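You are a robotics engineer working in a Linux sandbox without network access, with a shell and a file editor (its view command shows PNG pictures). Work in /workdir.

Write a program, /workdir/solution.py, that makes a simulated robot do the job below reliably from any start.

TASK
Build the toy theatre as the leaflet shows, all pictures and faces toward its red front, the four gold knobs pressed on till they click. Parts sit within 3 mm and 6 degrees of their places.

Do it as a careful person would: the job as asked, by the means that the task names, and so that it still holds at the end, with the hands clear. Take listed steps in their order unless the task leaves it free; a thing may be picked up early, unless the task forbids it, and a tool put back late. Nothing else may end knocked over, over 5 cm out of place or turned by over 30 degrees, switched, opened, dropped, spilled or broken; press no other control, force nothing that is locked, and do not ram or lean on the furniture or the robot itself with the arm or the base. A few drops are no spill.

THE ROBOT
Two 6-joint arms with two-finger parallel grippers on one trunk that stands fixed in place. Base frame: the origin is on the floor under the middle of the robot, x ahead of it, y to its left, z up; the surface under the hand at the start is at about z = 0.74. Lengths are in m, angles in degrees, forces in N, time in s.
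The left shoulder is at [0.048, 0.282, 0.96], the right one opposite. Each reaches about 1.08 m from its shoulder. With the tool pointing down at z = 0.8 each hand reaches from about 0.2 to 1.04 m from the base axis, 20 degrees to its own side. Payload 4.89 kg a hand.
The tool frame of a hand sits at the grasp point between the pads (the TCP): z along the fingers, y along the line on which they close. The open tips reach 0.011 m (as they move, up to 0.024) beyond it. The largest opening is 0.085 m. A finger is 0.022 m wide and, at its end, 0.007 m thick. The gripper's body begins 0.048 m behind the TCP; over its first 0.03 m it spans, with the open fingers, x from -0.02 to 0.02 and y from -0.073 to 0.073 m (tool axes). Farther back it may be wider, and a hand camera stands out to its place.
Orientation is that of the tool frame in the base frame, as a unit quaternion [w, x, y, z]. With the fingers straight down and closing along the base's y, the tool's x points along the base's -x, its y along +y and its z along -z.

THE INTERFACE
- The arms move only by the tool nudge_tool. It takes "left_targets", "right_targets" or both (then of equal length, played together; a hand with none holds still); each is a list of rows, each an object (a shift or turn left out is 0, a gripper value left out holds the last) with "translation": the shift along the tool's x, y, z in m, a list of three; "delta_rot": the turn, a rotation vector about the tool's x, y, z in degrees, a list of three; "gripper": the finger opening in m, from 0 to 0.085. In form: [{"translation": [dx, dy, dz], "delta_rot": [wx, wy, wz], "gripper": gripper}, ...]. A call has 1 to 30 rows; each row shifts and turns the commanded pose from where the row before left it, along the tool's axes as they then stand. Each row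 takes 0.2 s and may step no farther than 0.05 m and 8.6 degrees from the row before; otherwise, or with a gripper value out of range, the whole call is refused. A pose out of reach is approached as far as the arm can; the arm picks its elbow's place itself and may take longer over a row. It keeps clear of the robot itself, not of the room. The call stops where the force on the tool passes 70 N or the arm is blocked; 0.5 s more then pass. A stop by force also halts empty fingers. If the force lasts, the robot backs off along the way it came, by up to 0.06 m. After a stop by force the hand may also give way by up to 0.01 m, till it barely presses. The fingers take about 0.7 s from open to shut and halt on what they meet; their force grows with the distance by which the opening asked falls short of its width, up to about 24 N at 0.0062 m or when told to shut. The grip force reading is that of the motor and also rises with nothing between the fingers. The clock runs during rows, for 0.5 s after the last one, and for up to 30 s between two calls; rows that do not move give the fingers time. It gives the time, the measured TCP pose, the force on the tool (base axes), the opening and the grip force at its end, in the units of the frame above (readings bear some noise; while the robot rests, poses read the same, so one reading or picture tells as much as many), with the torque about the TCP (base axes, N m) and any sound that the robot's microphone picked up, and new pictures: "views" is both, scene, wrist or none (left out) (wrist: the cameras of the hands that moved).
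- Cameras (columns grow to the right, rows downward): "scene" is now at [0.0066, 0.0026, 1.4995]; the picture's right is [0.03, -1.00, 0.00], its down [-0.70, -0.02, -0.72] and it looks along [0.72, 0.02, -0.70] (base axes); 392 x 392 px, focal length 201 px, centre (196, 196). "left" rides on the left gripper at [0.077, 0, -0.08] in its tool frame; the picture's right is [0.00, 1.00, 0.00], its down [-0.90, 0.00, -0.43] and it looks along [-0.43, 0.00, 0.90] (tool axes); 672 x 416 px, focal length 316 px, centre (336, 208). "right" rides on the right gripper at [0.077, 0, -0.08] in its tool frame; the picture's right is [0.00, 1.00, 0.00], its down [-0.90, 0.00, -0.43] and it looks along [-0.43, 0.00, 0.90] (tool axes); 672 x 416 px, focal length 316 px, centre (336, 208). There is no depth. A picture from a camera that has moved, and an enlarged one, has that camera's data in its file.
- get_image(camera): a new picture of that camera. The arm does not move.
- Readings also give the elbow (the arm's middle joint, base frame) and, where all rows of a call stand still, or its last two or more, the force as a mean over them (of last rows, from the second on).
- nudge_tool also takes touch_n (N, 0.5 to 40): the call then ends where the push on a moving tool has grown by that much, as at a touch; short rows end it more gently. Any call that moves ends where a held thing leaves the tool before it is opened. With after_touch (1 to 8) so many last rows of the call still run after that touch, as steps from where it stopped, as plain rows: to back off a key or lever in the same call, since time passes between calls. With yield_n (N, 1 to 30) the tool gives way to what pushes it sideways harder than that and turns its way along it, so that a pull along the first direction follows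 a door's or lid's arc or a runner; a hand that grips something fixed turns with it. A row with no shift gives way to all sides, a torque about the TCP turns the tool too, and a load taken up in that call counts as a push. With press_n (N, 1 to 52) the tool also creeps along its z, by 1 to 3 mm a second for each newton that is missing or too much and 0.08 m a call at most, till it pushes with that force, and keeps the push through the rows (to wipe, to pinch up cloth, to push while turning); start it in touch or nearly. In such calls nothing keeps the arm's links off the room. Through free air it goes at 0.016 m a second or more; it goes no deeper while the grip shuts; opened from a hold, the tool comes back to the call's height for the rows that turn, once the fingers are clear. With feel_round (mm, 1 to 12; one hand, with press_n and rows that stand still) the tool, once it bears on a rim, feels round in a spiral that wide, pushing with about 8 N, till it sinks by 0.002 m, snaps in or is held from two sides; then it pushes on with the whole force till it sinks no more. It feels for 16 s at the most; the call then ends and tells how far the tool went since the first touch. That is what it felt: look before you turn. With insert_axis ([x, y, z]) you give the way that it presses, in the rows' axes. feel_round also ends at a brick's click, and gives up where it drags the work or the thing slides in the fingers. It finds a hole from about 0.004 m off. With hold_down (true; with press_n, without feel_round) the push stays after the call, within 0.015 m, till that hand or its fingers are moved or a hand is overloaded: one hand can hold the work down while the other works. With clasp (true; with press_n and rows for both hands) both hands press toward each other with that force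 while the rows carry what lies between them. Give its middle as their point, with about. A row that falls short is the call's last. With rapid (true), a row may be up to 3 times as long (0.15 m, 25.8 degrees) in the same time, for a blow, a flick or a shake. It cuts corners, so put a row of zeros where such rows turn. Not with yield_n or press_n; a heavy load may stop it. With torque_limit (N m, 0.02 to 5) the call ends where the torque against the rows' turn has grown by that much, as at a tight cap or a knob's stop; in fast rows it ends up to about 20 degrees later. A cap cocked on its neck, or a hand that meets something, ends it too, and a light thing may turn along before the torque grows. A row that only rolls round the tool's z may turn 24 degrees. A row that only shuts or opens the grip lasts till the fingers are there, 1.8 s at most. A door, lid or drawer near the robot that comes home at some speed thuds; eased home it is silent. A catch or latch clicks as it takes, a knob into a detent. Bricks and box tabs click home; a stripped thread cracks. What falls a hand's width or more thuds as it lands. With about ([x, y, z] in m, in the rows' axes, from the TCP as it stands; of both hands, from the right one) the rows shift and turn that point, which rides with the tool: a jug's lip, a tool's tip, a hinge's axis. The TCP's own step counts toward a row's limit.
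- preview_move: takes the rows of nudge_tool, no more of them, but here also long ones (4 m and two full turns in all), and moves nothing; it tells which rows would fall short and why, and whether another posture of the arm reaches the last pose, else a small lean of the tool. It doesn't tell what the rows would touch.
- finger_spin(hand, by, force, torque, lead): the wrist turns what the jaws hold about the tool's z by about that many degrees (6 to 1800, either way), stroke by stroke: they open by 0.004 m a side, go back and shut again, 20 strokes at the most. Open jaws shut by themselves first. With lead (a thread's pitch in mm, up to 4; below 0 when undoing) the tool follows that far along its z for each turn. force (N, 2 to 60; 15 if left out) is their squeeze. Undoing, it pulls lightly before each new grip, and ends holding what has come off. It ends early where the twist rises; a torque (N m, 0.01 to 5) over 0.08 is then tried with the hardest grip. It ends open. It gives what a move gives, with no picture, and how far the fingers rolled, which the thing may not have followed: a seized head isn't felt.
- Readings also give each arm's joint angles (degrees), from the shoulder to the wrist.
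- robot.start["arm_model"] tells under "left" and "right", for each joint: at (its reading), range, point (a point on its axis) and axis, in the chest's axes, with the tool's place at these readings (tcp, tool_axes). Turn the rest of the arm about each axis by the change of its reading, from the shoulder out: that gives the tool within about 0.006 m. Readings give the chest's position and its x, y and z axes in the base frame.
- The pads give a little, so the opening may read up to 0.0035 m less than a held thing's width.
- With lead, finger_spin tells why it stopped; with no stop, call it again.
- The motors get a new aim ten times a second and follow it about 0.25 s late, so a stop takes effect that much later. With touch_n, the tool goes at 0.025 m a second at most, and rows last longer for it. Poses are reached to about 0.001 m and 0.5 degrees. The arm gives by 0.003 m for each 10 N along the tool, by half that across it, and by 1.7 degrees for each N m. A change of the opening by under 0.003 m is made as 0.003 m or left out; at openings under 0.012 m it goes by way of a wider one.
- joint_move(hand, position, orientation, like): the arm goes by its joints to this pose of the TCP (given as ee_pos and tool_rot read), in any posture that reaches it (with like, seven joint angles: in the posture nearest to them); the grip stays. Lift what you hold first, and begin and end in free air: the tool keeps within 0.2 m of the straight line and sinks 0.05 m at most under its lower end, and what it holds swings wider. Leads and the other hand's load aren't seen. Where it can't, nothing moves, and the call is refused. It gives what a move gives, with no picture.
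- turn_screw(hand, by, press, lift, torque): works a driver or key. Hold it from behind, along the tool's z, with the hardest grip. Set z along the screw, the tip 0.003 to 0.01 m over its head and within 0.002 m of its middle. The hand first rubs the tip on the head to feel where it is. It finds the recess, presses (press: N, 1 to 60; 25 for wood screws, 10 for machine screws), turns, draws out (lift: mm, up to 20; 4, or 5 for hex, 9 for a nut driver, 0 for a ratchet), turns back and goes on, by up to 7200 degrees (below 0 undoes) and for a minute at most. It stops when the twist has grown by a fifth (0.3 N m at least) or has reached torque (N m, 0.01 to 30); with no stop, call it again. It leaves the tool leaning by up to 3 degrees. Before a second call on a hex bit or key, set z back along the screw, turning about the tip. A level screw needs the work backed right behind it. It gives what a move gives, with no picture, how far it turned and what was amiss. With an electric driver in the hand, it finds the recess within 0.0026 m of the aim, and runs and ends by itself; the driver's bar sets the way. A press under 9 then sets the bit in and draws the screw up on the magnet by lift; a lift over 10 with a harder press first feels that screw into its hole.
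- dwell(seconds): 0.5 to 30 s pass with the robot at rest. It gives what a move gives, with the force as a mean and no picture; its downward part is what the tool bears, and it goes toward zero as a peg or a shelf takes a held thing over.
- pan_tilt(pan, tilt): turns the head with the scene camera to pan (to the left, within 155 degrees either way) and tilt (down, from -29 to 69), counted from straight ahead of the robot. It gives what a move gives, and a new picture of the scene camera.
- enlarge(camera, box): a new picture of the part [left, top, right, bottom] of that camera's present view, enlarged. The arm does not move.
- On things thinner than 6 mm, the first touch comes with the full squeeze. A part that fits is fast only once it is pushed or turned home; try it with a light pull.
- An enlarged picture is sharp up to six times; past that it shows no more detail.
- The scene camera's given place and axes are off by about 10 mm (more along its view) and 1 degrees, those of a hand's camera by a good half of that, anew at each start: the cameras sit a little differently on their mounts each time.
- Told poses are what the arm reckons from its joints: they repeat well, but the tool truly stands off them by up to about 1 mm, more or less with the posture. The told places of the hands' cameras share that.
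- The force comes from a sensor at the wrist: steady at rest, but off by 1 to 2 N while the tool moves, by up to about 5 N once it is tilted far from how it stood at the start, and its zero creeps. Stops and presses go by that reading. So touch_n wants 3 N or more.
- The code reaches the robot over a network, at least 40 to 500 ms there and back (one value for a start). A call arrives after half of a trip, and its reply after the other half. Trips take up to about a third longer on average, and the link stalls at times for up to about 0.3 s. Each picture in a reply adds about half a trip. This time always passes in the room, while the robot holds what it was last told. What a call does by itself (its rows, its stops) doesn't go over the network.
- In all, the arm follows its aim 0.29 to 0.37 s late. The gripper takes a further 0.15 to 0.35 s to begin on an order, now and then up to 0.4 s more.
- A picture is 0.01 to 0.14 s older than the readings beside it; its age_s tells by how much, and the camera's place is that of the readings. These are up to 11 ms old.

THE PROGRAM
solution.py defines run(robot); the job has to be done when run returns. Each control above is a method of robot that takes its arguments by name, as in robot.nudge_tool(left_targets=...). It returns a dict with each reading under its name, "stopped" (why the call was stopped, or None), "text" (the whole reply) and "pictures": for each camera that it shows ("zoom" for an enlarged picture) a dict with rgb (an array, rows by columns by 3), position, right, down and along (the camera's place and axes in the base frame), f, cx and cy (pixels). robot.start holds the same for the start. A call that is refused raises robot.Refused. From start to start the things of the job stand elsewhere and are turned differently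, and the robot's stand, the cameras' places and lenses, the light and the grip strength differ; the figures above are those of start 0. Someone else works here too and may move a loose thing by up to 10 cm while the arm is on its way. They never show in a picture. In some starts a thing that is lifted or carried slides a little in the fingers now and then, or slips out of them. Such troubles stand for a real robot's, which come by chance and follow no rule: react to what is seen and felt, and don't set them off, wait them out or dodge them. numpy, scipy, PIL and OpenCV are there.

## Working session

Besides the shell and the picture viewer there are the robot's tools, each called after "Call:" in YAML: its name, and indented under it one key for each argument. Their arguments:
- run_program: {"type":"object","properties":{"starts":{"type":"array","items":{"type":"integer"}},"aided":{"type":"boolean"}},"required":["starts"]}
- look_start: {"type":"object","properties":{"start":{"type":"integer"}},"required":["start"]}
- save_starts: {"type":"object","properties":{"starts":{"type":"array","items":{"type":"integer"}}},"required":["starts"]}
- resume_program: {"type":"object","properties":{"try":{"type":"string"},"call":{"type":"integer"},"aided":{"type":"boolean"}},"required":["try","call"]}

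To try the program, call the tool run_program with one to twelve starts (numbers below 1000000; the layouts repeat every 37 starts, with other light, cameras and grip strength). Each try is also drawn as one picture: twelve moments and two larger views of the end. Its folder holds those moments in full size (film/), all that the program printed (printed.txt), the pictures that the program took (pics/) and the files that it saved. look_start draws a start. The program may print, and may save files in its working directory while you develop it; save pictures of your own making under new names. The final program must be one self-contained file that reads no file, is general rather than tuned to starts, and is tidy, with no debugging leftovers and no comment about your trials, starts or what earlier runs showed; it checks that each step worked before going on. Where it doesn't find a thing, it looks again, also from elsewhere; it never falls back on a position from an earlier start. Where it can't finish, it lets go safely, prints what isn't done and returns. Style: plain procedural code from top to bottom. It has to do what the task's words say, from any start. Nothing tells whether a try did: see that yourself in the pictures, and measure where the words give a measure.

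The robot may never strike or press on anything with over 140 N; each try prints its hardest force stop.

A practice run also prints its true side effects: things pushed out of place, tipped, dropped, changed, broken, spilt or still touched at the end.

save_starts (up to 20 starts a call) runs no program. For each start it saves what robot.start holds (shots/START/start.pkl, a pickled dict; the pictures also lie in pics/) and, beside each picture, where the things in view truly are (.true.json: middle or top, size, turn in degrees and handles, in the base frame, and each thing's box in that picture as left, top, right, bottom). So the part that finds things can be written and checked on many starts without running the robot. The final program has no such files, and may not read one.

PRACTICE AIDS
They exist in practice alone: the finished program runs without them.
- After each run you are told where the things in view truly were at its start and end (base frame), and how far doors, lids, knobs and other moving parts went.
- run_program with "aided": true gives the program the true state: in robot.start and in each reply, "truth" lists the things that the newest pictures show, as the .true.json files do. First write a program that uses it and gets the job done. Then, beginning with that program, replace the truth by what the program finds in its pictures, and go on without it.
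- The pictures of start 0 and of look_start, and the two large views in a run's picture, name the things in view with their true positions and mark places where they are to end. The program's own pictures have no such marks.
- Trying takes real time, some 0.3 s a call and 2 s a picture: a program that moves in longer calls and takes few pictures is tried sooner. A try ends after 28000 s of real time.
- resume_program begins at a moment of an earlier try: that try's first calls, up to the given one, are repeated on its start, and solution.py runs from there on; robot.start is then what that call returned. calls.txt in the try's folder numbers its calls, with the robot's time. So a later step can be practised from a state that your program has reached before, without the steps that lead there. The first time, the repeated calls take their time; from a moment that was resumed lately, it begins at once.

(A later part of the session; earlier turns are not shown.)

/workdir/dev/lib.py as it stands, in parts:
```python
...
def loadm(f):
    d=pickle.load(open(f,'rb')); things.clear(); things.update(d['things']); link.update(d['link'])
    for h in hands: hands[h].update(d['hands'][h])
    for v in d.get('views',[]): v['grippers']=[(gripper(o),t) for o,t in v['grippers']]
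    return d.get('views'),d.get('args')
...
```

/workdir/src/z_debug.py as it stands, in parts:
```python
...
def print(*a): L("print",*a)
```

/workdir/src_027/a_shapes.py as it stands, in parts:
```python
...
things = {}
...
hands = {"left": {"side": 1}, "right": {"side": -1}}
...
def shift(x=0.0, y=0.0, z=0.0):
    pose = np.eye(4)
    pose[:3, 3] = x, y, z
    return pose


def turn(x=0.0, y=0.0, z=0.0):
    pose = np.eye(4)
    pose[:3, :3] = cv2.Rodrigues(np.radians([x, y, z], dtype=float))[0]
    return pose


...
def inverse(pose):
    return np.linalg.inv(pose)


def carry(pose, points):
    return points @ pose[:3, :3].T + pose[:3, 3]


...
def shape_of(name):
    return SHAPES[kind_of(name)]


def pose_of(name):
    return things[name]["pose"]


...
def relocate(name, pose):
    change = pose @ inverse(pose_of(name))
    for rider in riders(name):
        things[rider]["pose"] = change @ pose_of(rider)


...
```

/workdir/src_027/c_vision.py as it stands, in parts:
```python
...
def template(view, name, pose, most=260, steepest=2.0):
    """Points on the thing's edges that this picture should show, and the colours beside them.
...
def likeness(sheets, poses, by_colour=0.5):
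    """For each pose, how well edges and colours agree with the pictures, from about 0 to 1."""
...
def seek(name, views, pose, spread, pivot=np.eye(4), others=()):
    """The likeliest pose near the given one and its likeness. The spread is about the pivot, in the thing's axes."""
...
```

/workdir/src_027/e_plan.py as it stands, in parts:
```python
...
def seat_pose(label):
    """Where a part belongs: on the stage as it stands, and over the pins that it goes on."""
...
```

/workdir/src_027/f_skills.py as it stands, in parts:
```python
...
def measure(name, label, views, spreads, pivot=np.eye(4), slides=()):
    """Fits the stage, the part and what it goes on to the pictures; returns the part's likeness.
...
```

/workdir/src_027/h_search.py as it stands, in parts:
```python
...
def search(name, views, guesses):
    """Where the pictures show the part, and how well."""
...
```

```bash
cd /workdir; cat > dev/trace.py <<'E'
import sys,re
exec(open('/workdir/dev/lib.py').read())
run=sys.argv[1]
labs=[(int(re.match(r'\[(\d+)',l).group(1)),l.split('== ')[1].strip()) for l in open(f'/workdir/runs/{run}/log.txt') if '== ' in l]
out={}
for f in sorted(glob.glob(f'/workdir/runs/{run}/m*.pkl')):
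    k=int(f[-8:-4]); V,a=loadm(f)
    tall=[n for n in things if things[n].get('seat') in('left curtain','right curtain','backdrop')]
    if not tall: continue
    for v in V: v['camera']=v['told']@hands[v['hand']]['true']
    for n in tall:
        lab=things[n]['seat']; res=[]
        for v in V:
            p0=seat_pose(lab)
            if template(v,n,p0,20)['size']<60: continue
            st=pose_of('stage'); ps,sc=seek('stage',[v],st,(1,1,0,0,0,0.3))
            if sc<0.5: continue
            relocate('stage',ps); p0=seat_pose(lab)
            angs=np.arange(-4,4.01,0.25); poses=np.array([p0@shift(z=0.007)@turn(x=t)@shift(z=-0.007) for t in angs])
            s=likeness([template(v,n,p0,200)],poses,0.2); relocate('stage',st)
            if s.max()>0.6 and s.max()-s.min()>0.2: res.append(angs[s.argmax()])
        out.setdefault(lab,[]).append((k,res))
for lab,L in out.items():
    line=''; 
    for (k0,l0),(k1,_) in zip(labs,labs[1:]+[(1e9,'')]):
        r=[x for k,res in L if k0<k<=k1 for x in res]
        if r: line+=f" | {''.join(w[0] for w in l0.split())} {np.median(r[:len(r)//2+1]):.1f}>{np.median(r[len(r)//2:]):.1f}"
    print(run[4:],lab[:7],line)
E
for s in 55 75 77 78 79 80 81 82; do python3 dev/trace.py 027_start$s > /tmp/tr_$s.txt 2>&1 & done; wait; cat /tmp/tr_*.txt; nproc
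```

```text
start55 left cu  | rc 3.2>3.2 | b 4.0>3.9 | blp 4.0>3.5 | flp 3.1>3.0 | bb 3.4>3.1 | g 3.4>3.6 | blk 3.8>3.8 | frk 4.0>4.0
start55 right c  | b -2.2>-3.5 | brp -2.8>-3.5 | frp -4.0>-4.0 | bb -4.0>-3.2 | g -3.1>-3.1 | brk -3.0>-3.1 | frk -2.9>-3.0
start55 backdro  | blp -0.5>-0.5 | brp -1.0>-1.0 | flp -1.5>-1.5 | frp -0.5>-0.8 | bb -0.9>-0.8 | g -0.5>-0.2 | blk -0.5>-0.5 | brk 0.5>0.2 | flk -0.2>-0.4 | frk -0.2>-0.2
start75 left cu  | b -1.2>-1.2 | blp 0.2>-0.1 | flp -0.5>-1.0 | bb 0.0>0.0 | g -0.2>-0.1 | blk -0.2>-0.2 | flk -0.1>-0.1
start75 right c  | b -1.8>-1.5 | brp -2.1>-1.8 | frp -1.5>-1.8 | bb -1.6>-1.5 | g -1.8>-1.5 | blk -3.0>-2.6 | brk -2.0>-2.0
start75 backdro  | blp -2.2>-2.2 | brp -1.8>-1.8 | flp -1.2>-1.0 | frp -1.8>-1.0 | bb -1.2>-1.1 | g -1.5>-1.8 | blk -1.2>-1.2 | brk -1.5>-1.2 | flk -2.0>-2.0 | frk -1.8>-1.6
start77 left cu  | rc 0.5>0.5 | blp 0.4>-0.1 | flp 0.0>0.1 | bb 0.1>-0.5 | g 0.2>0.2 | blk -0.1>0.0 | flk -0.2>-0.2 | frk 0.0>-0.1
start77 right c  | b 2.2>2.5 | brp 2.2>1.8 | frp 1.2>0.8 | bb 4.0>3.2 | g 2.0>2.0 | brk 0.9>2.2 | frk 2.0>2.1
start77 backdro  | blp 1.0>0.9 | brp 0.8>1.0 | flp 0.8>0.9 | frp 1.0>1.1 | bb 0.5>0.5 | g 1.0>1.2 | blk 1.2>1.4 | brk 1.9>1.4 | flk 1.2>0.9 | frk 0.8>0.9
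start78 left cu  | rc -0.2>0.0 | b 0.2>0.1 | blp 0.0>-0.4 | flp 0.0>-0.1 | bb 0.0>0.2 | g 0.0>-0.1 | blk 0.5>0.5 | flk -0.2>-0.1 | frk -1.2>-1.2
start78 right c  | rc -1.2>-1.2 | b -1.8>-1.8 | blp -2.0>-2.2 | brp -1.5>-1.5 | frp -1.0>-1.0 | bb -1.2>-1.2 | g -1.5>-1.8 | brk -0.8>-0.8 | flk -1.2>-1.1 | frk -0.9>-1.0
start78 backdro  | blp -0.1>-0.1 | brp 0.2>0.0 | flp 0.2>0.2 | frp 1.0>0.2 | bb 0.0>0.0 | g -0.2>-0.2 | blk 0.2>-0.1 | brk -0.9>-0.2 | flk -0.1>0.1 | frk 0.8>0.8
start79 left cu  | rc 0.8>0.8 | b 0.5>0.9 | blp 1.5>1.0 | flp 0.0>-0.2 | frp 0.8>0.8 | bb 0.2>0.5 | g -0.5>-0.2 | flk 0.2>0.0
start79 right c  | b -0.8>-0.5 | blp -0.5>-0.5 | brp 0.5>-0.4 | frp -0.8>-0.8 | bb 0.0>0.0 | g -0.2>-0.5 | blk -0.2>-0.2 | flk 2.5>2.5 | frk -0.2>-0.2
start79 backdro  | blp -0.5>-3.6 | brp -3.8>-3.8 | flp -4.0>-4.0 | frp -3.8>-4.0 | bb -3.2>-3.0 | g -3.2>-3.8 | blk -3.5>-3.5 | brk -3.2>-2.6 | flk -3.0>-3.1 | frk -3.9>-3.8
start80 left cu  | b 1.2>1.4 | blp 0.4>0.2 | flp -0.2>-0.2 | bb 1.6>1.6 | g 0.5>0.5 | brk 1.0>1.5 | flk 0.1>0.0
start80 right c  | b -2.2>-2.2 | brp -2.2>-2.4 | flp -3.2>-3.2 | frp -2.8>-2.2 | bb -2.2>-2.2 | g -2.2>-2.2 | blk -2.5>-2.2 | frk -2.2>-2.5
start80 backdro  | blp -0.8>-1.2 | brp -1.2>-1.2 | flp -1.5>-0.8 | frp -2.0>-1.9 | bb -1.8>-1.8 | g -1.8>-1.9 | blk -1.0>-1.0 | brk -1.5>-1.5 | flk -1.0>-0.9 | frk -1.2>-1.5
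start81 left cu  | lc 1.5>1.8 | b 1.0>0.1 | blp 0.2>0.8 | flp 0.2>0.0 | bb 0.5>0.8 | blk 0.5>0.2 | brk -0.1>0.0 | flk 0.4>0.1
start81 right c  | b -2.2>-2.2 | brp -3.2>-3.1 | frp -3.2>-3.2 | bb -3.0>-2.8 | blk -3.0>-2.9 | brk -3.0>-3.0 | flk -3.1>-3.0
start81 backdro  | b 0.0>0.0 | blp 0.2>0.2 | brp 1.1>2.0 | flp -0.2>0.0 | frp -0.5>-0.9 | bb 0.5>0.5 | g 0.2>0.2 | g -0.2>0.2 | brk 0.1>0.2 | frk -0.9>-0.5
start82 left cu  | lc -3.2>1.1 | rc 0.8>0.8 | b 0.8>-0.1 | flp -0.5>-0.6 | bb 0.2>0.5 | g 0.5>0.1 | flk 0.2>0.2
start82 right c  | b 0.2>0.0 | brp 0.5>0.1 | frp -0.2>-0.5 | bb 0.1>0.1 | g -0.2>1.2
start82 backdro  | blp -0.2>-0.1 | brp 0.0>-0.1 | flp -1.0>-1.0 | frp -1.0>-1.2 | bb -0.8>-0.6 | g -0.1>-0.8 | blk -0.5>-0.8 | brk 0.0>0.0 | flk 0.0>0.2 | frk 0.0>0.0
2
```

```bash
cd /workdir; cat src/e_plan.py; sed -n 1,176p src/g_room.py
```

```text
# ---------------------------------------------------------------- where parts go and how they are held

def seat(kind, x, y, z, depth, on=()):
    return {"kind": kind, "pose": mm(x, y, z), "depth": depth / 1000, "on": on}


FOOT, POST_FOOT = STAGE_TOP - SOCKET, 6
SEATS = {
    **{name: seat(name, x, y, STAGE_TOP, PEG) for name, (x, y) in PEGS.items()},
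    **{name: seat("curtain" if "curtain" in name else name, *SLOTS[name][:2], FOOT, SOCKET)
       for name in ("hill", "toadstool", "apple tree", "fir", "left curtain", "right curtain", "backdrop")},
    **{place + " post": seat("post", x, y, POST_FOOT, STAGE_TOP - POST_FOOT) for place, (x, y) in HOLES.items()},
    "back bar": seat("back bar", 0, 65, POST_FOOT + 145, 18, ("back left post", "back right post")),
    "gable": seat("gable", 0, -65, POST_FOOT + 145, 18, ("front left post", "front right post")),
    **{place + " knob": seat("knob", x, y, POST_FOOT + 155, 8, (place + " post",)) for place, (x, y) in HOLES.items()},
}
ROUND = (*PEGS, "post", "knob")
EITHER_WAY = ("back bar",)
STANDS = (*PEGS, "knob", "gable", "back bar")
LEANS = (0, 12, -12, 18, -18, 24, -24, 30, -30, 36, -36, 45, -45, 55, -55)
ALL_ROUND, BY_FACES, BY_EDGES = range(0, 360, 15), (0, 180), (90, 270)


def grips(spins, width, deep, *points, cost=0.0, most=55):
    """Ways to hold a thing: the width between the pads, how far the tips reach past the grip points, the points."""
    return [{"spins": spins, "width": width, "deep": deep, "point": point, "most": most,
             "cost": cost + 0.08 * (rank > 0)} for rank, point in enumerate(points)]


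GRIPS = {
    **{name: grips(ALL_ROUND, 24, 9, (0, 0, 11)) + grips(ALL_ROUND, 20.5, 6, (0, 0, 41), cost=0.5) for name in PEGS},
    "knob": grips(ALL_ROUND, 18, 4, (0, 0, 8)),
    "post": grips(ALL_ROUND, 14, 15, (0, 0, 128), (0, 0, 138)),
    "toadstool": grips(BY_FACES, 4, 13, (0, 0, 42)),
    "hill": grips(BY_FACES, 4, 13, (0, 0, 41), (-35, 0, 39), (35, 0, 39)),
    "fir": grips(BY_FACES, 4, 15, (0, 0, 84)),
    "apple tree": grips(BY_FACES, 4, 15, (0, 0, 92)),
    "curtain": grips(BY_FACES, 4, 15, (0, 0, 117)) + grips(BY_EDGES, 40, 15, (0, 0, 117), cost=0.5),
    "backdrop": grips(BY_FACES, 4, 15, (0, 0, 108), (-30, 0, 108), (30, 0, 108)),
    "back bar": grips(BY_FACES, 22, 5, (0, 0, 6), (-25, 0, 6), (25, 0, 6)),
    "gable": grips(BY_FACES, 4, 15, (0, 0, 35), (-20, 0, 35), (20, 0, 35)),
    "stage": grips(ALL_ROUND, 5, 3, (*PEGS["wizard"], STAGE_TOP + 7), most=12),
}


def sitter(label):
    return next((name for name in things if things[name].get("seat") == label), None)


def supports(label):
    return [sitter(post) for post in SEATS[label]["on"]]


def seat_pose(label):
    """Where a part belongs: on the stage as it stands, and over the pins that it goes on."""
    pose = pose_of("stage") @ SEATS[label]["pose"]
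    pins = np.array([carry(pose_of(post), 0.16 * UP) for post in supports(label) if post])
    if len(pins) and len(pins) == len(SEATS[label]["on"]):
        pose[:2, 3] = pins.mean(0)[:2]
    if len(pins) == 2:
        pose[:3, :3] = turn(z=math.degrees(math.atan2(*(pins[1] - pins[0])[1::-1])))[:3, :3]
    return pose


def alike(kind, pose):
    """The poses in which a part does as well as in this one."""
    return [pose @ turn(z=spin) for spin in (ALL_ROUND if kind in ROUND else BY_FACES if kind in EITHER_WAY else (0,))]


def upright(pose):
    return shift(*pose[:3, 3]) @ turn(z=heading(pose))


def in_rack(name):
    return things[name].get("on") in IN_RACK


def pick_pose(name, width):
    """A flat has play in its rack; it is taken leaning toward the robot, which saves reach."""
    return upright(pose_of(name)) @ turn(x=2.2) if in_rack(name) and width == 4 else pose_of(name)


def openings(width):
    """To take a thing and to let it go."""
    return (38 if width == 4 else width + 18) / 1000, max(width + 9, 14) / 1000


def spare_reach(hand, tool, rise_by=0.05):
    return min(posture(hand, tool)[0], posture(hand, above(tool, rise_by))[0])


def ease(hand, tool, opening, rise_by, around):
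    """How freely the hand can come down to this pose from so far above: 1 at best, below 0 not at all."""
    spare = spare_reach(hand, tool, rise_by)
    if spare < 0.005 or abs(posture(hand, tool)[1]) > 265 or lowest(tool, opening) < TABLE + 0.0005:
        return -1.0
    near = {**around, "points": around["points"][around["points"][:, 2] > lowest(tool, opening) - 0.001]}
    room = clearance(hand, tool, opening, near, floor=TABLE - 0.02)
    if room > 0.002:
        room = min(room, clearance(hand, above(tool, rise_by), opening, around))
    return min(room / 0.014, 1) - 0.3 * max(0, 1 - spare / 0.03) if room > 0.002 else -1.0


def grasps(kind, pose_for, most=55):
    """Tool poses at a thing, with their cost: the closing line level, the tips clear of what it rests on."""
    for grip, lean in itertools.product(GRIPS[kind], LEANS):
        width, pose, tools = grip["width"] / 1000, pose_for(grip["width"]), []
        floor = carry(pose, SHAPES[kind]["corners"])[:, 2].min() + 0.002
        for spin in grip["spins"] if abs(lean) <= min(most, grip["most"]) else ():
            tool = pose @ mm(*grip["point"]) @ turn(z=spin) @ turn(y=lean) @ DOWN
            tool = tool @ shift(z=grip["deep"] / 1000 - fingertip(width))
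            if abs(tool[2, 1]) < 0.1 and tool[2, 2] < -0.5:
                tools.append(shift(z=max(0, floor - lowest(tool, width))) @ tool)
        if tools:
            yield {"tools": tools, "width": grip["width"], "pose": pose,
                   "cost": grip["cost"] + 0.25 * (lean / 45) ** 2 + 0.25 * (tilt(tools[0] @ DOWN) / 45) ** 2}


def tried(hand, tool):
    """What it counts against a grasp that much the same one has been used before."""
    return 0.3 * sum(np.abs(pose - tool)[:3, :3].max() < 0.15 and length((pose - tool)[:3, 3]) < 0.012
                     for earlier, pose in link["tried"] if earlier == hand)


def twist(hand, tool):
    """What it counts against a pose that the wrist is rolled far round."""
    return 0.0003 * abs(posture(hand, tool)[1])


def rise_over(name, tool):
    return max(top_of(name) + 0.025, TRAVEL_FLOOR) - lowest(tool, 0.02)


def plan_carry(name, goals, along=()):
    """The best hand and grasp to take a thing to one of the goal poses; other things may go along with it."""
    best = {"worth": -0.9}
    here, there = ({hand: obstacles(hand, [name, *left_out], True) for hand in hands}
                   for left_out in ((), along))
    for grasp in sorted(grasps(kind_of(name), lambda width: pick_pose(name, width)), key=lambda g: g["cost"]):
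        wide, narrow = openings(grasp["width"])
        for hand in hands:
            if 1 - grasp["cost"] <= best["worth"]:
                return best
            picks = [(ease(hand, tool, wide, rise_over(name, tool), here[hand]) - twist(hand, tool)
                      - tried(hand, tool), k) for k, tool in enumerate(grasp["tools"])]
            for worth, k in sorted(picks, reverse=True)[:1 if kind_of(name) in ROUND else 4]:
                hold = inverse(grasp["tools"][k]) @ grasp["pose"]
                for goal in goals if worth > -0.5 else ():
                    tool = goal @ inverse(hold)
                    end = ease(hand, tool, narrow, 0.05, there[hand])
                    total = min(worth, end - twist(hand, tool)) + 0.1 * (worth + end - 2) - grasp["cost"]
                    if end > -0.5 and total > best["worth"]:
                        best = {"worth": total, "hand": hand, "name": name, "hold": hold, "reach": inverse(hold),
                                "goal": goal, "width": grasp["width"], "wide": wide, "firm": True}
    return best


def free_parts(label):
    free = [name for name in things if kind_of(name) == SEATS[label]["kind"] and not things[name].get("seat")]
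    if not free:
        raise RuntimeError(f"the part for the {label} was not found")
    return free


def plan_seat(label):
    """The best plan for any free part of the kind that goes there; without one, it names no hand."""
    kind = SEATS[label]["kind"]
    free = free_parts(label)
    plans = [{"name": name, **plan_carry(name, alike(kind, seat_pose(label)))} for name in free]
    worths = [plan["worth"] for plan in plans]
    if label == "left curtain" and len(free) == 2:
        worths = [min(worth, plan_carry(name, [seat_pose("right curtain")])["worth"]) + 0.1 * worth
                  for worth, name in zip(worths, free[::-1])]
    return plans[np.argmax(worths)]
# ---------------------------------------------------------------- bringing things within reach

RACK_PULL = 0.041
HANDLES = {"left rack": ("hill",), "right rack": ("post 2", "post 3")}


def nearest(points, places):
    """How far each place is from the nearest of the points, seen from above and counted up to 0.1 m."""
    return np.minimum(cKDTree(points[:, :2]).query(places[..., :2], distance_upper_bound=0.1)[0], 0.1)


def swept(name, way):
    return np.concatenate([cloud_of(name) + k * way for k in np.linspace(0, 1, 5)])


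def free_spots(name, reserved, rest=np.eye(4), count=3):
    """Poses on the table, resting so, with room for the thing and for a hand to take it again, the best first."""
    rest = max((turn(z=a) @ rest for a in range(0, 180, 15)), key=lambda r: -round(np.ptp(cloud_of(name, r)[:, 1]), 3))
    low, high = cloud_of(name, rest).min(0), cloud_of(name, rest).max(0)
    rest, (half, wide, _) = shift(*-(low + high)[:2] / 2, -low[2]) @ rest, (high - low) / 2
    points = np.concatenate([reserved, *[cloud_of(n) for n in things if n != name]])
    places = PLAN[::5, ::5][on_table(PLAN[::5, ::5], 0.025)]
    reach = np.sort([length(places - shoulder(hand)[:2]) for hand in hands], 0)
    worth = np.minimum(nearest(points, places) / 0.04, nearest(points[points[:, 2] > TABLE + 0.07], places) / 0.085)
    worth = np.minimum(worth, 1) - 0.3 * length(places - pose_of(name)[:2, 3]) + 0.2 * (reach[1] < 0.88)
    worth -= 10 * np.maximum(reach[0] - 0.86, 0) + 3 * np.maximum(0.58 - reach[0], 0) * (tilt(rest) > 1)
    turns = [turn(z=angle) for angle in range(0, 360, 360 if kind_of(name) in ROUND and tilt(rest) < 1 else 10)]
    foot = places[:, None, None] + np.linspace(-half, half, 13)[:, None, None] * np.array(turns)[:, :2, 0]
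    room = (nearest(points, foot) * on_table(foot, wide + 0.007)).min(1) - wide
    top_away = (turns @ rest)[:, 0, 2]
    worth = np.where(room > 0.011, worth[:, None] + 8 * np.minimum(room, 0.03) - 0.15 * top_away, -9)
    exposed = peril(np.column_stack([places, np.full(len(places), TABLE + 0.06)]))
    spots, worth = [], np.where(worth > 0.3, worth - exposed[:, None], -9)
    while len(spots) < count and worth.max() > -9:
        place, angle = np.unravel_index(worth.argmax(), worth.shape)
        spots.append(shift(*places[place], TABLE) @ turns[angle] @ rest)
        worth[length(places - places[place]) < 0.05] = -9
    return spots


def turned(name, pose):
    """The standing poses that take up the same room as this one."""
    return [pose @ turn(z=spin) for spin in (ALL_ROUND if kind_of(name) in ROUND else BY_FACES)]


def put_down(hand, goal):
    """Sets down what the hand holds, and looks how it came to rest."""
    name, tool = hands[hand]["load"], goal @ inverse(hands[hand]["hold"])
    travel(hand, hover(hand, shift(z=0.035) @ tool))
    if not touch_down(hand, pose_of(name)[2, 3] - goal[2, 3] + 0.007):
        raise RuntimeError(f"the {name} was not felt on the table")
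    relocate(name, shift(z=goal[2, 3] - pose_of(name)[2, 3]) @ pose_of(name))
    let_go(hand)
    if kind_of(name) in STANDS and tilt(goal) < 1 and tilt(hands[hand]["plan"]["start"]) < 1:
        relocate(name, upright(pose_of(name)))
        look_at(hand, name)
    else:
        lose(name)
        look_for(name, [])


def set_aside(name, spots):
    """Takes a standing thing to the first of the spots that a hand can serve; tells whether there was one."""
    return any(move(plan_carry(name, turned(name, place))) for place in spots)


def drag(base, handle, way):
    """Slides the stage by its middle peg, or a rack by a part that stands in it."""
    plan = plan_carry(handle, [shift(*way) @ pick_pose(handle, GRIPS[kind_of(handle)][0]["width"])], riders(base))
    take_hold(plan)
    hand, before = plan["hand"], hands[plan["hand"]]["tool"]
    stopped = slide(hand, way, 0.003, touch_n=14)
    relocate(base, shift(*(hands[hand]["tool"] - before)[:2, 3]) @ pose_of(base))
    let_go(hand)
    look_at(hand, base, 5)
    if stopped:
        raise RuntimeError(f"the {base} does not slide")


def best_reach(kind, poses, sides, most, rise_by=0.05):
    """The most reach that one grasp with so much lean spares at a part's seat and, with less margin, its source."""
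    return max(min(spare_reach(hand, pose @ inverse(poses[0]) @ tool, rise_by) + 0.007 * k
                   for k, pose in enumerate(poses))
               for grasp in grasps(kind, lambda width: poses[0], most) if grasp["cost"] < 0.5
               for tool in grasp["tools"][::3 if kind in ROUND else 1] for hand in sides)


def reach_at_stage(way, most):
    """The least reach to spare at the seats, with the stage shifted that way and the tool leaning so far at most."""
    spares = []
    for kind, pose in ((s["kind"], shift(*way) @ pose_of("stage") @ s["pose"]) for s in SEATS.values()):
        if kind in PEGS:
            spares.append(best_reach(kind, [pose], hands, 0, 0.09))
        elif kind in ("post", "knob", "gable", "back bar"):
            spares.append(best_reach(kind, [pose], ["right"] if kind == "post" else hands, most))
        else:
            sources = [pick_pose(name, 4) for name in things if kind_of(name) == kind]
            spares += [best_reach(kind, [pose, source], hands, most) for source in sources]
    return min(spares)


def way_is_free(base, way):
    fixed = np.concatenate([cloud_of(n) for n in things
                            if n != base and not things[n].get("on") and not on_the_table(n)])
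    foot = carry(pose_of(base), shape_of(base)["corners"]) + way
    low = fixed[fixed[:, 2] < TABLE + 0.03]
    return (on_table(foot[:, :2], 0.006).all()
            and nearest(low, swept(base, way)).min() > min(0.008, nearest(low, cloud_of(base)).min()) - 0.001)


def rack_comfort(rack, way):
    """How well the rack's parts, and dolls far behind it, can be taken with the rack shifted that way."""
    here, near = pose_of(rack)[:2, 3], shoulder(rack.split()[0])[:2]
    dolls = [name for name in PEGS if name in things and pose_of(name)[0, 3] > here[0]
             and length(pose_of(name)[:2, 3] - near) > 0.95 and length(pose_of(name)[:2, 3] - here) < 0.3]

    def comfort(rack):
        reach = min(best_reach(kind_of(name), [pick_pose(name, GRIPS[kind_of(name)][0]["width"])], hands, 12)
                    for name in riders(rack)[1:])
        return (min(reach / 0.012, 1) + 0.1 * min(reach / 0.04, 1)
                + sum(min(plan_carry(name, [pose_of(name)])["worth"], 0.2) for name in dolls))

    return imagine(rack, shift(*way) @ pose_of(rack), comfort)


def plan_drags():
    """Which of racks and stage have to come nearer, by which handle and how far; they are shifted in thought."""
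    drags = []
    for rack in [rack for rack in IN_RACK if not things[rack].get("dragged")]:
        lines = {handle: (pose_of(handle) - pose_of(rack))[:3, 3] * [1, 1, 0] for handle in HANDLES[rack]}
        options = [(rack, handle, carry(turn(z=angle), line / length(line) * RACK_PULL))
                   for handle, line in lines.items() for angle in (0, 12, -12, 24, -24)]
        options = [(rack, None, np.zeros(3)), *[option for option in options if way_is_free(rack, option[2])]]
        best = max(options, key=lambda option: rack_comfort(rack, option[2]) + 0.2 * (option[1] is None))
        if best[1]:
            drags.append((*best, swept(rack, best[2])))
            relocate(rack, shift(*best[2]) @ pose_of(rack))
    for _ in range(2):
        if reach_at_stage(np.zeros(3), 24) < 0.012:
            ways = [np.array([-x, y, 0]) for x in np.arange(0, 0.2, 0.015) for y in np.arange(-0.08, 0.081, 0.02)]
            way = min((way for way in ways if way_is_free("stage", way)), default=np.zeros(3),
                      key=lambda way: 0.1 * length(way) - min(reach_at_stage(way, 12), 0.015))
            if length(way) > 0.005:
                drags.append(("stage", "stage", way, swept("stage", way)))
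                relocate("stage", shift(*way) @ pose_of("stage"))
    return drags


def theatre_site():
    return np.concatenate([cloud_of("stage") + [0, 0, up] for up in (0, 0.15)])


def make_room():
    """Pulls what is too far away nearer, after clearing away the loose parts that would be in the way."""
    if holder():
        put_back(holder())
    for name in [name for name in things if things[name].get("fallen")]:
        move(plan_standing(name, loose_takes(name)))
    kept = {name: dict(state) for name, state in things.items()}
    drags = plan_drags()
    lanes = np.concatenate([theatre_site(), *[lane for *_, lane in drags]])
    loose = [name for name in things if on_the_table(name) and not things[name].get("fallen")]
    in_the_way = [name for name in loose if drags and nearest(lanes, cloud_of(name)).min() < 0.008]
    for label, place in SEATS.items():
        name = next((n for n in things if kind_of(n) == place["kind"] and not things[n].get("seat")), None)
        if name in loose and name not in [*PEGS, *in_the_way] and plan_carry(name, [pose_of(name)])["worth"] < 0.2:
            in_the_way.append(name)
        if name:
            things[name].update(pose=pose_of("stage") @ place["pose"], on="stage", seat=label)
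    things.update(kept)
    for name in sorted(in_the_way, key=lambda n: -shape_of(n)["radius"]):
        if not set_aside(name, free_spots(name, lanes)) and nearest(lanes, cloud_of(name)).min() < 0.002:
            raise RuntimeError(f"no place to set the {name} aside")
    for base, handle, way, _ in drags:
        things[base]["dragged"] = True
        drag(base, handle, way)
```

```bash
cd /workdir; cat src/b_arm.py
```

```text
# ---------------------------------------------------------------- the arms and what they may touch

TRAVEL_GAP, WIDE_GAP = 0.012, 0.022
TRAVEL_FLOOR, CARRY_FLOOR = TABLE + 0.08, TABLE + 0.03
MOVED_BY = 0.1
gripper_shapes = {}


def fingertip(opening):
    """How far the tips reach beyond the TCP, from the finger's linkage."""
    return (math.sqrt(57.5 ** 2 - (opening * 500 - 5.5) ** 2) - 33) / 1000


def gripper(opening):
    width = round(opening * 1000)
    if width not in gripper_shapes:
        y, tip, shut = width / 2, fingertip(width / 1000) * 1000, 1 - width / 85
        solids = [box((-20, 20), (-42, 42), (-104, -48), DARK), lathe([(39, -242), (39, -100)], DARK, sides=12),
                  box((-56, -36), (-18, 18), (-122, -83), DARK), box((36, 108), (-25, 25), (-128, -72), DARK)]
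        knuckle = [(y + 1, tip - 39), (y + 13, tip - 41), (y + 31, tip - 47), (68 - 6 * shut, 24 * shut - 88),
                   (40, -100), (8, -78)]
        for side, x in itertools.product((-1, 1), [(-1, 1)]):
            solids += [solid([(i * a, side * b, tip - c) for i in x for a, c in ((8, 0), (11, 3), (11, 38))
                              for b in (y, y + 7.5)], DARK),
                       box((-8, 8), (side * (y + 7), side * (y + 13)), (tip - 42, tip - 6), DARK),
                       solid([(i * 14, side * b, c) for i in x for b, c in knuckle], DARK),
                       solid([(i * 19.5, side * (b + j), c) for i in x for j in (-6, 6)
                              for b, c in ((y + 7.7, tip - 39), (13, -80))], DARK)]
        corners = np.concatenate([s["corners"] for s in solids])
        gripper_shapes[width] = {"solids": solids, "corners": corners, "middle": np.array([0, 0, -0.1]), "radius": 0.17}
    return gripper_shapes[width]


def shoulder(hand):
    return np.array([0.06, 0.42 * hands[hand]["side"], 0.96])


def posture(hand, tool):
    """Reach to spare (below 0: not reached), the tool's roll counted through, and balls round the links."""
    side, axis = hands[hand]["side"], tool[:3, 2]
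    wrist = tool[:3, 3] - 0.242 * axis - shoulder(hand)
    out = math.hypot(wrist[0], wrist[1])
    if out < 0.2:
        return out - 0.21, 0.0, None
    swing = math.atan2(wrist[1], wrist[0]) + side * math.asin(0.134 / out)
    ahead, left = np.array([math.cos(swing), math.sin(swing), 0]), np.array([-math.sin(swing), math.cos(swing), 0])
    pitch = math.atan2(-axis @ ahead, -axis[2])
    last = ahead * math.cos(pitch) - np.array([0, 0, math.sin(pitch)])
    bend = wrist - 0.1 * last
    u, v = bend @ ahead, bend[2]
    span = math.hypot(u, v)
    roll = math.degrees(math.atan2(tool[:3, 1] @ -last, tool[:3, 0] @ -last))
    if not 0.25 < span < 0.817 or abs(axis @ left) > 0.94 or abs(roll) > 170 or math.degrees(pitch) > 60:
        return min(0.817 - span, -0.001), math.degrees(swing) + roll, None
    raised = math.atan2(v, u) + math.acos((span ** 2 + 0.425 ** 2 - 0.392 ** 2) / (2 * span * 0.425))
    elbow = 0.425 * (ahead * math.cos(raised) + np.array([0, 0, math.sin(raised)]))
    forearm = u * ahead + np.array([0, 0, v])
    balls = [(wrist, 0.06), (bend, 0.06), (forearm, 0.06), ((bend + forearm) / 2, 0.05), (elbow, 0.06)]
    balls += [(elbow + k * (forearm - elbow), 0.045) for k in (0.2, 0.4, 0.6, 0.8)]
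    balls += [(wrist + k * axis, 0.045) for k in (0.06, 0.12)]
    return 0.817 - span, math.degrees(swing) + roll, np.array([(*(c + shoulder(hand)), r) for c, r in balls])


def reaches(hand, tool, spare=0.006):
    return posture(hand, tool)[0] >= spare


def drawn_in(hand, tool, most=0.2):
    """The same pose, drawn toward the shoulder as far as it takes to reach it."""
    way = shoulder(hand) - tool[:3, 3]
    for distance in np.arange(0, most, 0.01):
        nearer = shift(*way[:2] / length(way[:2]) * distance) @ tool
        if reaches(hand, nearer, 0.012):
            return nearer
    return tool


def other(hand):
    return "left" if hand == "right" else "right"


def arm_balls(hand, tool, *more):
    """Balls (middle and radius) round an arm's links, its gripper and its side of the trunk."""
    links = posture(hand, tool)[2]
    balls = [(*carry(tool, np.array(c) / 1000), r) for c, r in
             (((0, 0, -10), 0.05), ((0, 0, -70), 0.075), ((75, 0, -100), 0.045), *more)]
    balls += [(0.03, y * hands[hand]["side"], 0.96, 0.13) for y in (0, 0.2, 0.4)]
    return np.array(balls) if links is None else np.concatenate([links, balls])


def obstacles(hand, without=(), parked_other=False):
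    """Points on all things, and balls round the other arm: as it stands, or parked with room kept below it."""
    idle = other(hand)
    points = [cloud_of(name) for name in things if name not in without and name != hands[hand].get("load")]
    return {"points": np.concatenate([np.zeros((0, 3)), *points]),
            "arm": arm_balls(idle, parking(idle), ((0, 0, 80), 0.07), ((0, 0, 160), 0.05)) if parked_other
            else arm_balls(idle, hands[idle]["tool"])}


def gap(form, pose, points):
    """How far the nearest of the points is from a shape, counted up to 0.03 m."""
    points = points[length(points - carry(pose, form["middle"])) < form["radius"] + 0.03]
    points = carry(inverse(pose), points)
    least = 0.03
    for piece in form["solids"]:
        near = points[(np.abs(points - piece["middle"]) < np.ptp(piece["corners"], axis=0) / 2 + least).all(1)]
        if len(near):
            least = min(least, (near @ piece["planes"][:, :3].T + piece["planes"][:, 3]).max(1).min())
    return least


def clearance(hand, tool, opening, around, load=None, floor=TABLE):
    """The least gap of arm, gripper and load (its shape and pose in the tool) to anything."""
    balls = posture(hand, tool)[2]
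    if balls is None:
        return -1.0
    bodies = [(gripper(opening), tool)] + ([(load[0], tool @ load[1])] if load else [])
    corners = np.concatenate([carry(pose, form["corners"]) for form, pose in bodies])
    gaps = [corners[:, 2].min() - floor, (balls[:, 2] - balls[:, 3]).min() - TABLE - 0.01]
    for wall in link["walls"]:
        gaps += [(corners @ wall[:3]).min() + wall[3], (balls[:, :3] @ wall[:3] - balls[:, 3]).min() + wall[3]]
    own = np.concatenate([balls, [(*carry(tool, np.array([0.02, 0, -0.06])), 0.1)]])
    gaps.append((length(own[:, None, :3] - around["arm"][:, :3]) - own[:, 3:] - around["arm"][:, 3]).min() - 0.02)
    high = around["points"][around["points"][:, 2] > (balls[:, 2] - balls[:, 3]).min() - 0.04]
    if len(high):
        gaps.append((length(high[:, None] - balls[:, :3]) - balls[:, 3]).min())
    if load:
        gaps.append(gap(*bodies[1], around["arm"][:, :3]) if min(gaps) > 0 else -1.0)
    if min(gaps) > 0:
        gaps += [gap(form, pose, around["points"]) for form, pose in bodies]
    return min(gaps)


def holder():
    return next((hand for hand in hands if hands[hand]["load"]), None)


def free_hands():
    return [hand for hand in hands if not hands[hand]["load"]]


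def load_of(hand):
    name = hands[hand].get("load")
    return (shape_of(name), hands[hand]["hold"]) if name else None


def lowest(tool, opening, load=None):
    low = carry(tool, gripper(opening)["corners"])[:, 2].min()
    return min(low, carry(tool @ load[1], load[0]["corners"])[:, 2].min()) if load else low


# ---------------------------------------------------------------- moving

def note(reply):
    """Takes over the readings of a reply; what a hand holds goes with it."""
    for hand, state in hands.items():
        w, x, y, z = reply[hand + "_tool_rot"]
        state["tool"] = shift(*reply[hand + "_ee_pos"])
        state["tool"][:3, :3] = Rotation.from_quat([x, y, z, w]).as_matrix()
        state["opening"] = min(max(reply[hand + "_gripper_width"], 0.0), 0.085)
        state["force"] = np.array(reply[hand + "_contact_force"])
        if state.get("load"):
            relocate(state["load"], state["tool"] @ state["hold"])
    return reply


def send(hand, rows, **options):
    """Runs rows on one hand and tells why they were stopped, if they were."""
    for first in range(0, len(rows), 30):
        reply = note(link["robot"].nudge_tool(**{hand + "_targets": rows[first:first + 30]}, **options))
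        link["heard"] += "".join(line for line in reply["text"].splitlines() if "heard" in line)
        if "left the tool" in (reply["stopped"] or ""):
            raise RuntimeError(f"the {hand} hand lost what it held")
        if reply["stopped"]:
            return reply["stopped"]
    return None


def rows_along(poses):
    steps = [inverse(a) @ b for a, b in zip(poses, poses[1:])]
    return [{"translation": step[:3, 3].tolist(), "delta_rot": rotation_of(step).tolist()} for step in steps]


def coordinates(hand, tool):
    """Place, lean and roll: moving straight in these never turns the wrist through its stop."""
    axis = tool[:3, 2]
    lean = np.array([axis[1], -axis[0]])
    lean *= math.degrees(math.acos(min(1.0, -axis[2]))) / max(length(lean), 1e-9)
    roll, counted = heading(inverse(turn(*lean)) @ tool @ DOWN), posture(hand, tool)[1]
    return np.array([*tool[:3, 3], *lean, counted + wrap(roll - counted)])


def tool_at(c):
    return shift(*c[:3]) @ turn(*c[3:5]) @ turn(z=c[5]) @ DOWN


def between(a, b, step, degrees):
    count = int(max(length(b[:3] - a[:3]) / step, (length(b[3:5] - a[3:5]) + abs(b[5] - a[5])) / degrees)) + 1
    return [tool_at(a + (b - a) * k / count) for k in range(1, count + 1)]


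def glide(hand, *stops, step=0.04, **options):
    """Moves straight from stop to stop, resting briefly at each corner."""
    here, rows = hands[hand]["tool"], []
    for stop in stops:
        rows += [{}] * (2 if rows else 0)
        rows += rows_along([here, *between(coordinates(hand, here), coordinates(hand, stop), step, 8)])
        here = stop
    return send(hand, rows, **options)


def routes(hand, goal, attempts):
    """Lists of stops that lead to the goal clear of everything, low and roomy ones first."""
    start, opening, load, around = hands[hand]["tool"], hands[hand]["opening"], load_of(hand), obstacles(hand)
    rooms = [clearance(hand, pose, opening, around, load) for pose in (start, goal)]
    if not reaches(hand, goal, 0.003) or rooms[1] < 0.001:
        return
    room = min(TRAVEL_GAP, *rooms) - 0.002
    floor = min(TRAVEL_FLOOR, *[lowest(pose, opening, load) for pose in (start, goal)]) - 0.002

    def free(pose, wanted):
        afar = min(length(pose[:2, 3] - end[:2, 3]) for end in (start, goal)) > 0.05
        return (lowest(pose, opening, load) > (TRAVEL_FLOOR - 0.002 if afar else floor)
                and clearance(hand, pose, opening, around, load) > (wanted - 0.002 if afar else room))

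    heights = sorted(itertools.product(np.arange(8) * 0.025, (WIDE_GAP, TRAVEL_GAP)), key=lambda h: h[0] - 6 * h[1])
    for attempt in range(attempts):
        higher, wanted = heights[(attempt - 1) % 16] if attempt else (0, WIDE_GAP)
        top = max(start[2, 3], goal[2, 3]) + higher
        stops = [shift(*chance.normal(0, 0.06 * (attempt > 16), 2), top - end[2, 3]) @ end for end in (start, goal)]
        stops = [*([drawn_in(hand, stop) for stop in stops] if attempt else []), goal]
        stops = [b for a, b in zip([start, *stops], stops) if b is goal or np.abs(a - b).max() > 0.002]
        ends = [coordinates(hand, pose) for pose in (start, *stops)]
        if all(reaches(hand, stop, 0.003) for stop in stops) and all(
                free(pose, wanted) for a, b in zip(ends, ends[1:]) for pose in between(a, b, 0.015, 7)):
            yield stops


def peril(places):
    """How bad a fall from each place would be: off the table, out of reach, into the theatre, or just from high up."""
    height = np.maximum(places[..., 2] - TABLE, 0)
    spare = 1.05 - np.minimum(*[length(places[..., :2] - shoulder(hand)[:2]) for hand in hands])
    inside = np.maximum(np.minimum(carry(inverse(link["table"]), places)[..., 1], spare), 0)
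    beside = length(np.maximum(np.abs(carry(inverse(pose_of("stage")), places)[..., :2]) - (0.13, 0.08), 0))
    scatter = 0.03 + 0.4 * height
    return np.exp(-inside / scatter) + 0.25 * np.exp(-beside / scatter) + 0.5 * height + 0.02


def carrying_routes(hand, goal):
    """Ways for a load by one turning point, clear of everything; the lowest and farthest from edges come first."""
    start, opening, load, around = hands[hand]["tool"], hands[hand]["opening"], load_of(hand), obstacles(hand)
    ends = [(coordinates(hand, pose), clearance(hand, pose, opening, around, load), lowest(pose, opening, load))
            for pose in (start, goal)]
    loose = [(middle_of(name)[:2], shape_of(name)["radius"] + load[0]["radius"] + MOVED_BY, top_of(name) + TRAVEL_GAP)
             for name in things if on_the_table(name) and name != hands[hand]["load"]]

    def free(pose):
        gone = [(length(pose[:2, 3] - end[:2]), room, low) for end, room, low in ends]
        floor = max([CARRY_FLOOR, *[top for place, far, top in loose if length(pose[:2, 3] - place) < far]])
        floor = min([floor, *[low for far, _, low in gone if far < 0.05]])
        return (lowest(pose, opening, load) > floor - 0.002 and clearance(hand, pose, opening, around, load)
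                > max(min(WIDE_GAP, *[room + 0.4 * far for far, room, _ in gone]) - 0.003, 0.001))

    a, b = (np.array([*end, *carry(pose @ load[1], load[0]["middle"])[:2] - end[:2], low - end[2]])
            for pose, (end, _, low) in zip((start, goal), ends))
    places = [a[:2], b[:2], *PLAN[::15, ::15][on_table(PLAN[::15, ::15], 0.03)]]
    ups = (0, 0.012, 0.025, 0.045, 0.07, 0.1, 0.135, 0.175)
    picks = np.array([(*place, a[2] + first, b[2] + last, *way[3:]) for place in places for way in (a, b)
                      for first in ups for last in ups if length(place - a[:2]) + length(place - b[:2]) < 1])
    ways = np.tile([a, a, a, b, b, b], (len(picks), 1, 1))
    ways[:, 2:4, :2], ways[:, 2:4, 3:] = picks[:, None, :2], picks[:, None, 4:]
    ways[:, 1:3, 2], ways[:, 3:5, 2] = picks[:, 2:3], picks[:, 3:4]
    legs, feet = np.diff(ways, axis=1), ways[..., :3] + ways[..., 6:]
    rows = np.maximum(length(legs[..., :3]) / 0.04, (length(legs[..., 3:5]) + np.abs(legs[..., 5])) / 8)
    perils = sum(peril(feet[:, :-1] + k * np.diff(feet, axis=1)) for k in (0.125, 0.375, 0.625, 0.875))
    checked = {}
    for k in np.argsort((perils * (rows + 2 * (rows > 0.01))).sum(1)) if min(end[1] for end in ends) > 0.001 else ():
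        keys = {leg: ways[k, leg:leg + 2].tobytes() for leg in (0, 4, 1, 3, 2) if rows[k, leg] > 0.01}
        for leg, key in keys.items() if all(checked.get(key, True) for key in keys.values()) else ():
            if key not in checked:
                checked[key] = all(map(free, chance.permutation(between(*ways[k, leg:leg + 2, :6], 0.015, 7))))
            if not checked[key]:
                break
        if keys and all(checked.get(key) for key in keys.values()):
            yield [tool_at(ways[k, leg + 1]) for leg in sorted(keys)]
        if len(checked) > 2500:
            return


def joints_allow(hand, stops):
    """Asks the robot whether its arm can follow that way."""
    ends = [coordinates(hand, pose) for pose in (hands[hand]["tool"], *stops)]
    poses = [hands[hand]["tool"], *[pose for a, b in zip(ends, ends[1:]) for pose in between(a, b, 0.12, 35)]]
    return "would fall short" not in link["robot"].preview_move(**{hand + "_targets": rows_along(poses)[:30]})["text"]


def go(hand, goal, attempts=17):
    """Goes to the goal if there is a free way; tells whether there was."""
    ways = itertools.chain(itertools.islice(carrying_routes(hand, goal), 3) if hands[hand]["load"] else (),
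                           itertools.islice(routes(hand, goal, attempts), 4))
    stops = next((way for way in ways if joints_allow(hand, way)), None)
    if stops is None:
        return False
    stopped = glide(hand, *stops)
    if not stopped and 0.004 < length(hands[hand]["tool"][:3, 3] - goal[:3, 3]) < 0.025:
        stopped = glide(hand, goal, step=0.01)
    if stopped or length(hands[hand]["tool"][:3, 3] - goal[:3, 3]) > 0.008:
        raise RuntimeError(stopped or f"the {hand} hand fell short")
    return True


def parking(hand):
    """Where a hand waits; with a load it waits over the table."""
    ahead = max(link["table"][0, 3] + 0.17, 0.45) if hands[hand]["load"] else 0.45
    return shift(ahead, 0.56 if hand == "left" else -0.36, 1.10) @ DOWN


def parked(hand):
    return length(hands[hand]["tool"][:3, 3] - parking(hand)[:3, 3]) < 0.01


def park(hand):
    if not parked(hand):
        travel(hand, parking(hand))


def travel(hand, goal):
    """Goes to the goal on a free way; the other hand makes way if it has to."""
    idle = other(hand)
    if go(hand, goal):
        return
    for place in (parking(idle), shift(0.3, 0, 0.1) @ parking(idle), parking(idle)):
        if length((hands[idle]["tool"] - place)[:3, 3]) > 0.01:
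            go(idle, place, 150)
        if go(hand, goal, 150):
            return
    raise RuntimeError(f"no free way for the {hand} hand")


def slide(hand, way, step=0.002, **options):
    """Shifts the tool in the base's axes, by whole millimetres as the arm does."""
    count = math.ceil(length(np.array(way)) / step - 0.01)
    steps = np.diff(np.outer(np.arange(count + 1) / max(count, 1), way).round(3), axis=0)
    return send(hand, [{"translation": (s @ hands[hand]["tool"][:3, :3]).tolist()} for s in steps], **options)


def rise(hand, height):
    """Draws the tool up, as far as the arm reaches; a pressed arm first unbends."""
    goal = hands[hand]["tool"][2, 3] + height
    for _ in range(3):
        tool = hands[hand]["tool"]
        ways = [up for up in np.arange(goal - tool[2, 3], 0.002, -0.004) if reaches(hand, above(tool, up), 0.002)]
        if ways and slide(hand, way_up(tool) * ways[0], 0.006):
            raise RuntimeError(f"the {hand} hand was stopped on its way up")


def touch_down(hand, depth, force=4, up=UP):
    """Lowers the tool until it feels something twice at one height; tells whether it did within that depth."""
    goal, felt = hands[hand]["tool"][2, 3] - depth, math.inf
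    while slide(hand, up * (goal - hands[hand]["tool"][2, 3]), 0.002, touch_n=force):
        height = hands[hand]["tool"][2, 3]
        if felt - height < 0.0015 or height < goal + 0.006:
            return True
        felt = height
        slide(hand, up * 0.002)
    return False


def way_up(tool):
    """The steepest way up on which a thing between the fingers stays between them, per metre of height."""
    way = UP - tool[:3, 1] * tool[2, 1] * (abs(tool[2, 1]) > 0.1)
    return way / way[2]


def above(tool, height):
    return shift(*way_up(tool) * height) @ tool


def play(hand):
    """How far the load could slide down before it is out of the fingers."""
    return top_of(hands[hand]["load"]) - lowest(hands[hand]["tool"], hands[hand]["opening"])


def hover(hand, tool):
    """A pose over this one at which even a load that has slid far touches nothing, as far as the arm reaches."""
    ups = np.arange(min(play(hand) - 0.022, 0.028), 0.005, -0.005)
    return next((pose for up in ups if reaches(hand, pose := shift(z=up) @ tool)), tool)


def come_down(hand, tool):
    """Lines the tool up over a pose and lowers it there, feeling for anything in the way."""
    settle(hand, above(tool, hands[hand]["tool"][2, 3] - tool[2, 3]))
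    if touch_down(hand, hands[hand]["tool"][2, 3] - tool[2, 3], 6, way_up(tool)):
        raise RuntimeError(f"the {hand} hand met something on its way down")


def settle(hand, tool, point=np.zeros(3)):
    """A short move that brings a point (in the tool's axes) as near to its place as the arm can."""
    change = inverse(hands[hand]["tool"]) @ tool
    if length(rotation_of(change)) > 0.4:
        glide(hand, tool, step=0.008)
    for _ in range(2):
        miss = carry(tool, point) - carry(hands[hand]["tool"], point)
        slide(hand, miss.round(3) * (np.abs(miss) > 0.00055), 0.008)
    if length(miss) > 0.006:
        raise RuntimeError(f"the {hand} hand does not get to its place")


def fingers(hand, opening):
    if opening == 0 or abs(opening - hands[hand]["opening"]) > 0.002:
        send(hand, [{"gripper": opening}])


def view_from(target, distance, bearing, slant):
    """The tool pose whose camera sees the target, clear of the fingers, along that bearing and slant."""
    tool = turn(z=bearing) @ turn(y=17 - slant) @ DOWN
    sight = tool[:3, :3] @ np.array([-math.sin(math.radians(17)), 0, math.cos(math.radians(17))])
    return shift(*(target - distance * sight - tool[:3, :3] @ np.array([0.077, 0, -0.08]))) @ tool
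```

```bash
cd /workdir; cat > dev/trace2.py <<'E'
import sys,re
exec(open('/workdir/dev/lib.py').read())
for run in sys.argv[1:]:
  T=open(f'/workdir/runs/{run}/log.txt').read().splitlines(); lab=None
  for prev,l in zip(T,T[1:]):
    if '== ' in l: lab=l.split('== ')[1].strip()
    if 'let go' in prev and ' meas ' in l and lab in('left curtain','right curtain','backdrop'):
        k=int(re.match(r'\[(\d+)',l).group(1)); off,rot=map(eval,re.search(r'off (\[.*?\]) (\[.*?\])',l).groups())
        V,a=loadm(f'/workdir/runs/{run}/m{k:04d}.pkl'); n=a[0]
        measure(n,lab,V,a[2],a[3])
        p0=seat_pose(lab); angs=np.arange(-4,4.01,0.25); poses=np.array([p0@shift(z=0.007)@turn(x=t)@shift(z=-0.007) for t in angs])
        res=[]
        for v in V:
            s=likeness([template(v,n,p0,200)],poses,0.2); res.append(f"{angs[s.argmax()]:5.2f} ({s.max():.2f}-{s.min():.2f})")
        top=carry(inverse(p0)@pose_of(n),shape_of(n)['middle'])[1]*1000
        print(run[4:],k,lab[:7],'log y %.1f lean %.1f'%(off[1],rot[0]),'| mid %.1f'%top,'| scan',*res)
E
(python3 dev/trace2.py 027_start55 027_start75 027_start77 027_start78 > /tmp/a.txt 2>&1 &  python3 dev/trace2.py 027_start79 027_start80 027_start81 027_start82 > /tmp/b.txt 2>&1; wait); cat /tmp/a.txt /tmp/b.txt
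```

```text
start55 476 left cu log y -0.2 lean 1.7 | mid -2.0 | scan  1.75 (0.91-0.20)  2.00 (0.87-0.20)
start55 510 right c log y -0.4 lean -2.1 | mid 2.1 | scan -2.00 (0.81-0.39) -2.50 (0.93-0.54)
start55 547 backdro log y 0.6 lean 0.4 | mid 0.2 | scan -0.25 (0.88-0.33)  0.50 (0.92-0.33)
start75 387 left cu log y 0.2 lean -0.6 | mid 0.3 | scan -0.75 (0.68-0.34)  0.25 (0.96-0.67)
start75 418 right c log y 0.3 lean -1.2 | mid 1.6 | scan -1.50 (0.76-0.24)  1.50 (0.93-0.54)
start75 453 backdro log y 0.0 lean -1.3 | mid 1.4 | scan -1.50 (0.94-0.34) -1.75 (0.83-0.15)
start77 479 left cu log y -0.1 lean -0.0 | mid -0.0 | scan  0.00 (0.93-0.24)  0.50 (0.90-0.29)
start77 514 right c log y -0.5 lean 1.7 | mid -2.5 | scan  2.00 (0.88-0.29)  1.25 (0.93-0.40)
start77 549 backdro log y -1.6 lean 0.5 | mid -2.2 | scan  1.25 (0.80-0.40)  2.25 (0.94-0.39)
start78 383 left cu log y -0.0 lean -0.0 | mid 0.1 | scan  0.00 (0.91-0.28) -0.50 (0.91-0.29)
start78 415 right c log y 0.1 lean 2.3 | mid -2.6 | scan  2.50 (0.82-0.32)  2.75 (0.90-0.20)
start78 424 right c log y -0.1 lean -1.2 | mid 1.3 | scan -1.25 (0.89-0.47) -1.00 (0.90-0.40)
start78 461 backdro log y -0.4 lean -0.2 | mid -0.3 | scan  0.00 (0.91-0.41) -0.25 (0.92-0.24)
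start79 381 left cu log y 0.1 lean 0.1 | mid -0.0 | scan  0.25 (0.88-0.26) -0.25 (0.96-0.29)
start79 415 right c log y 0.0 lean 0.0 | mid 0.0 | scan  0.00 (0.93-0.43)  0.00 (0.92-0.30)
start79 446 backdro log y -0.5 lean -0.2 | mid -0.2 | scan  0.00 (0.80-0.44) -0.75 (0.97-0.23)
start80 375 left cu log y -0.7 lean 0.7 | mid -1.4 | scan  1.00 (0.70-0.39)  1.25 (0.92-0.31)
start80 407 right c log y -0.2 lean -2.2 | mid 2.4 | scan -2.25 (0.87-0.36) -2.00 (0.93-0.35)
start80 437 backdro log y -0.2 lean -1.0 | mid 0.8 | scan -0.75 (0.92-0.48) -1.50 (0.92-0.21)
start81 460 left cu log y -0.2 lean -2.6 | mid 3.1 | scan -2.50 (0.67-0.35) -2.75 (0.91-0.24)
start81 470 left cu log y -0.4 lean 1.1 | mid -1.6 | scan  1.50 (0.79-0.33)  1.25 (0.94-0.32)
start81 505 right c log y -0.8 lean 0.5 | mid -1.4 | scan -3.00 (0.83-0.59) -2.75 (0.97-0.65)
start81 541 backdro log y 0.2 lean 2.6 | mid -2.6 | scan  2.75 (0.86-0.38)  3.00 (0.93-0.36)
start81 549 backdro log y 0.3 lean -0.0 | mid 0.2 | scan  0.00 (0.92-0.47)  0.50 (0.91-0.48)
start82 386 left cu log y -0.4 lean -2.6 | mid 2.6 | scan -2.50 (0.92-0.30) -2.75 (0.91-0.34)
start82 394 left cu log y -0.5 lean -3.3 | mid 3.2 | scan -3.00 (0.92-0.33) -3.50 (0.94-0.32)
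start82 403 left cu log y -0.3 lean 0.9 | mid -1.3 | scan  1.00 (0.94-0.25)  1.00 (0.94-0.29)
start82 438 right c log y -0.2 lean -0.1 | mid -0.1 | scan  0.00 (0.90-0.36) -0.75 (0.97-0.37)
start82 474 backdro log y 0.1 lean -0.0 | mid 0.1 | scan -0.25 (0.83-0.49) -0.75 (0.96-0.27)
```

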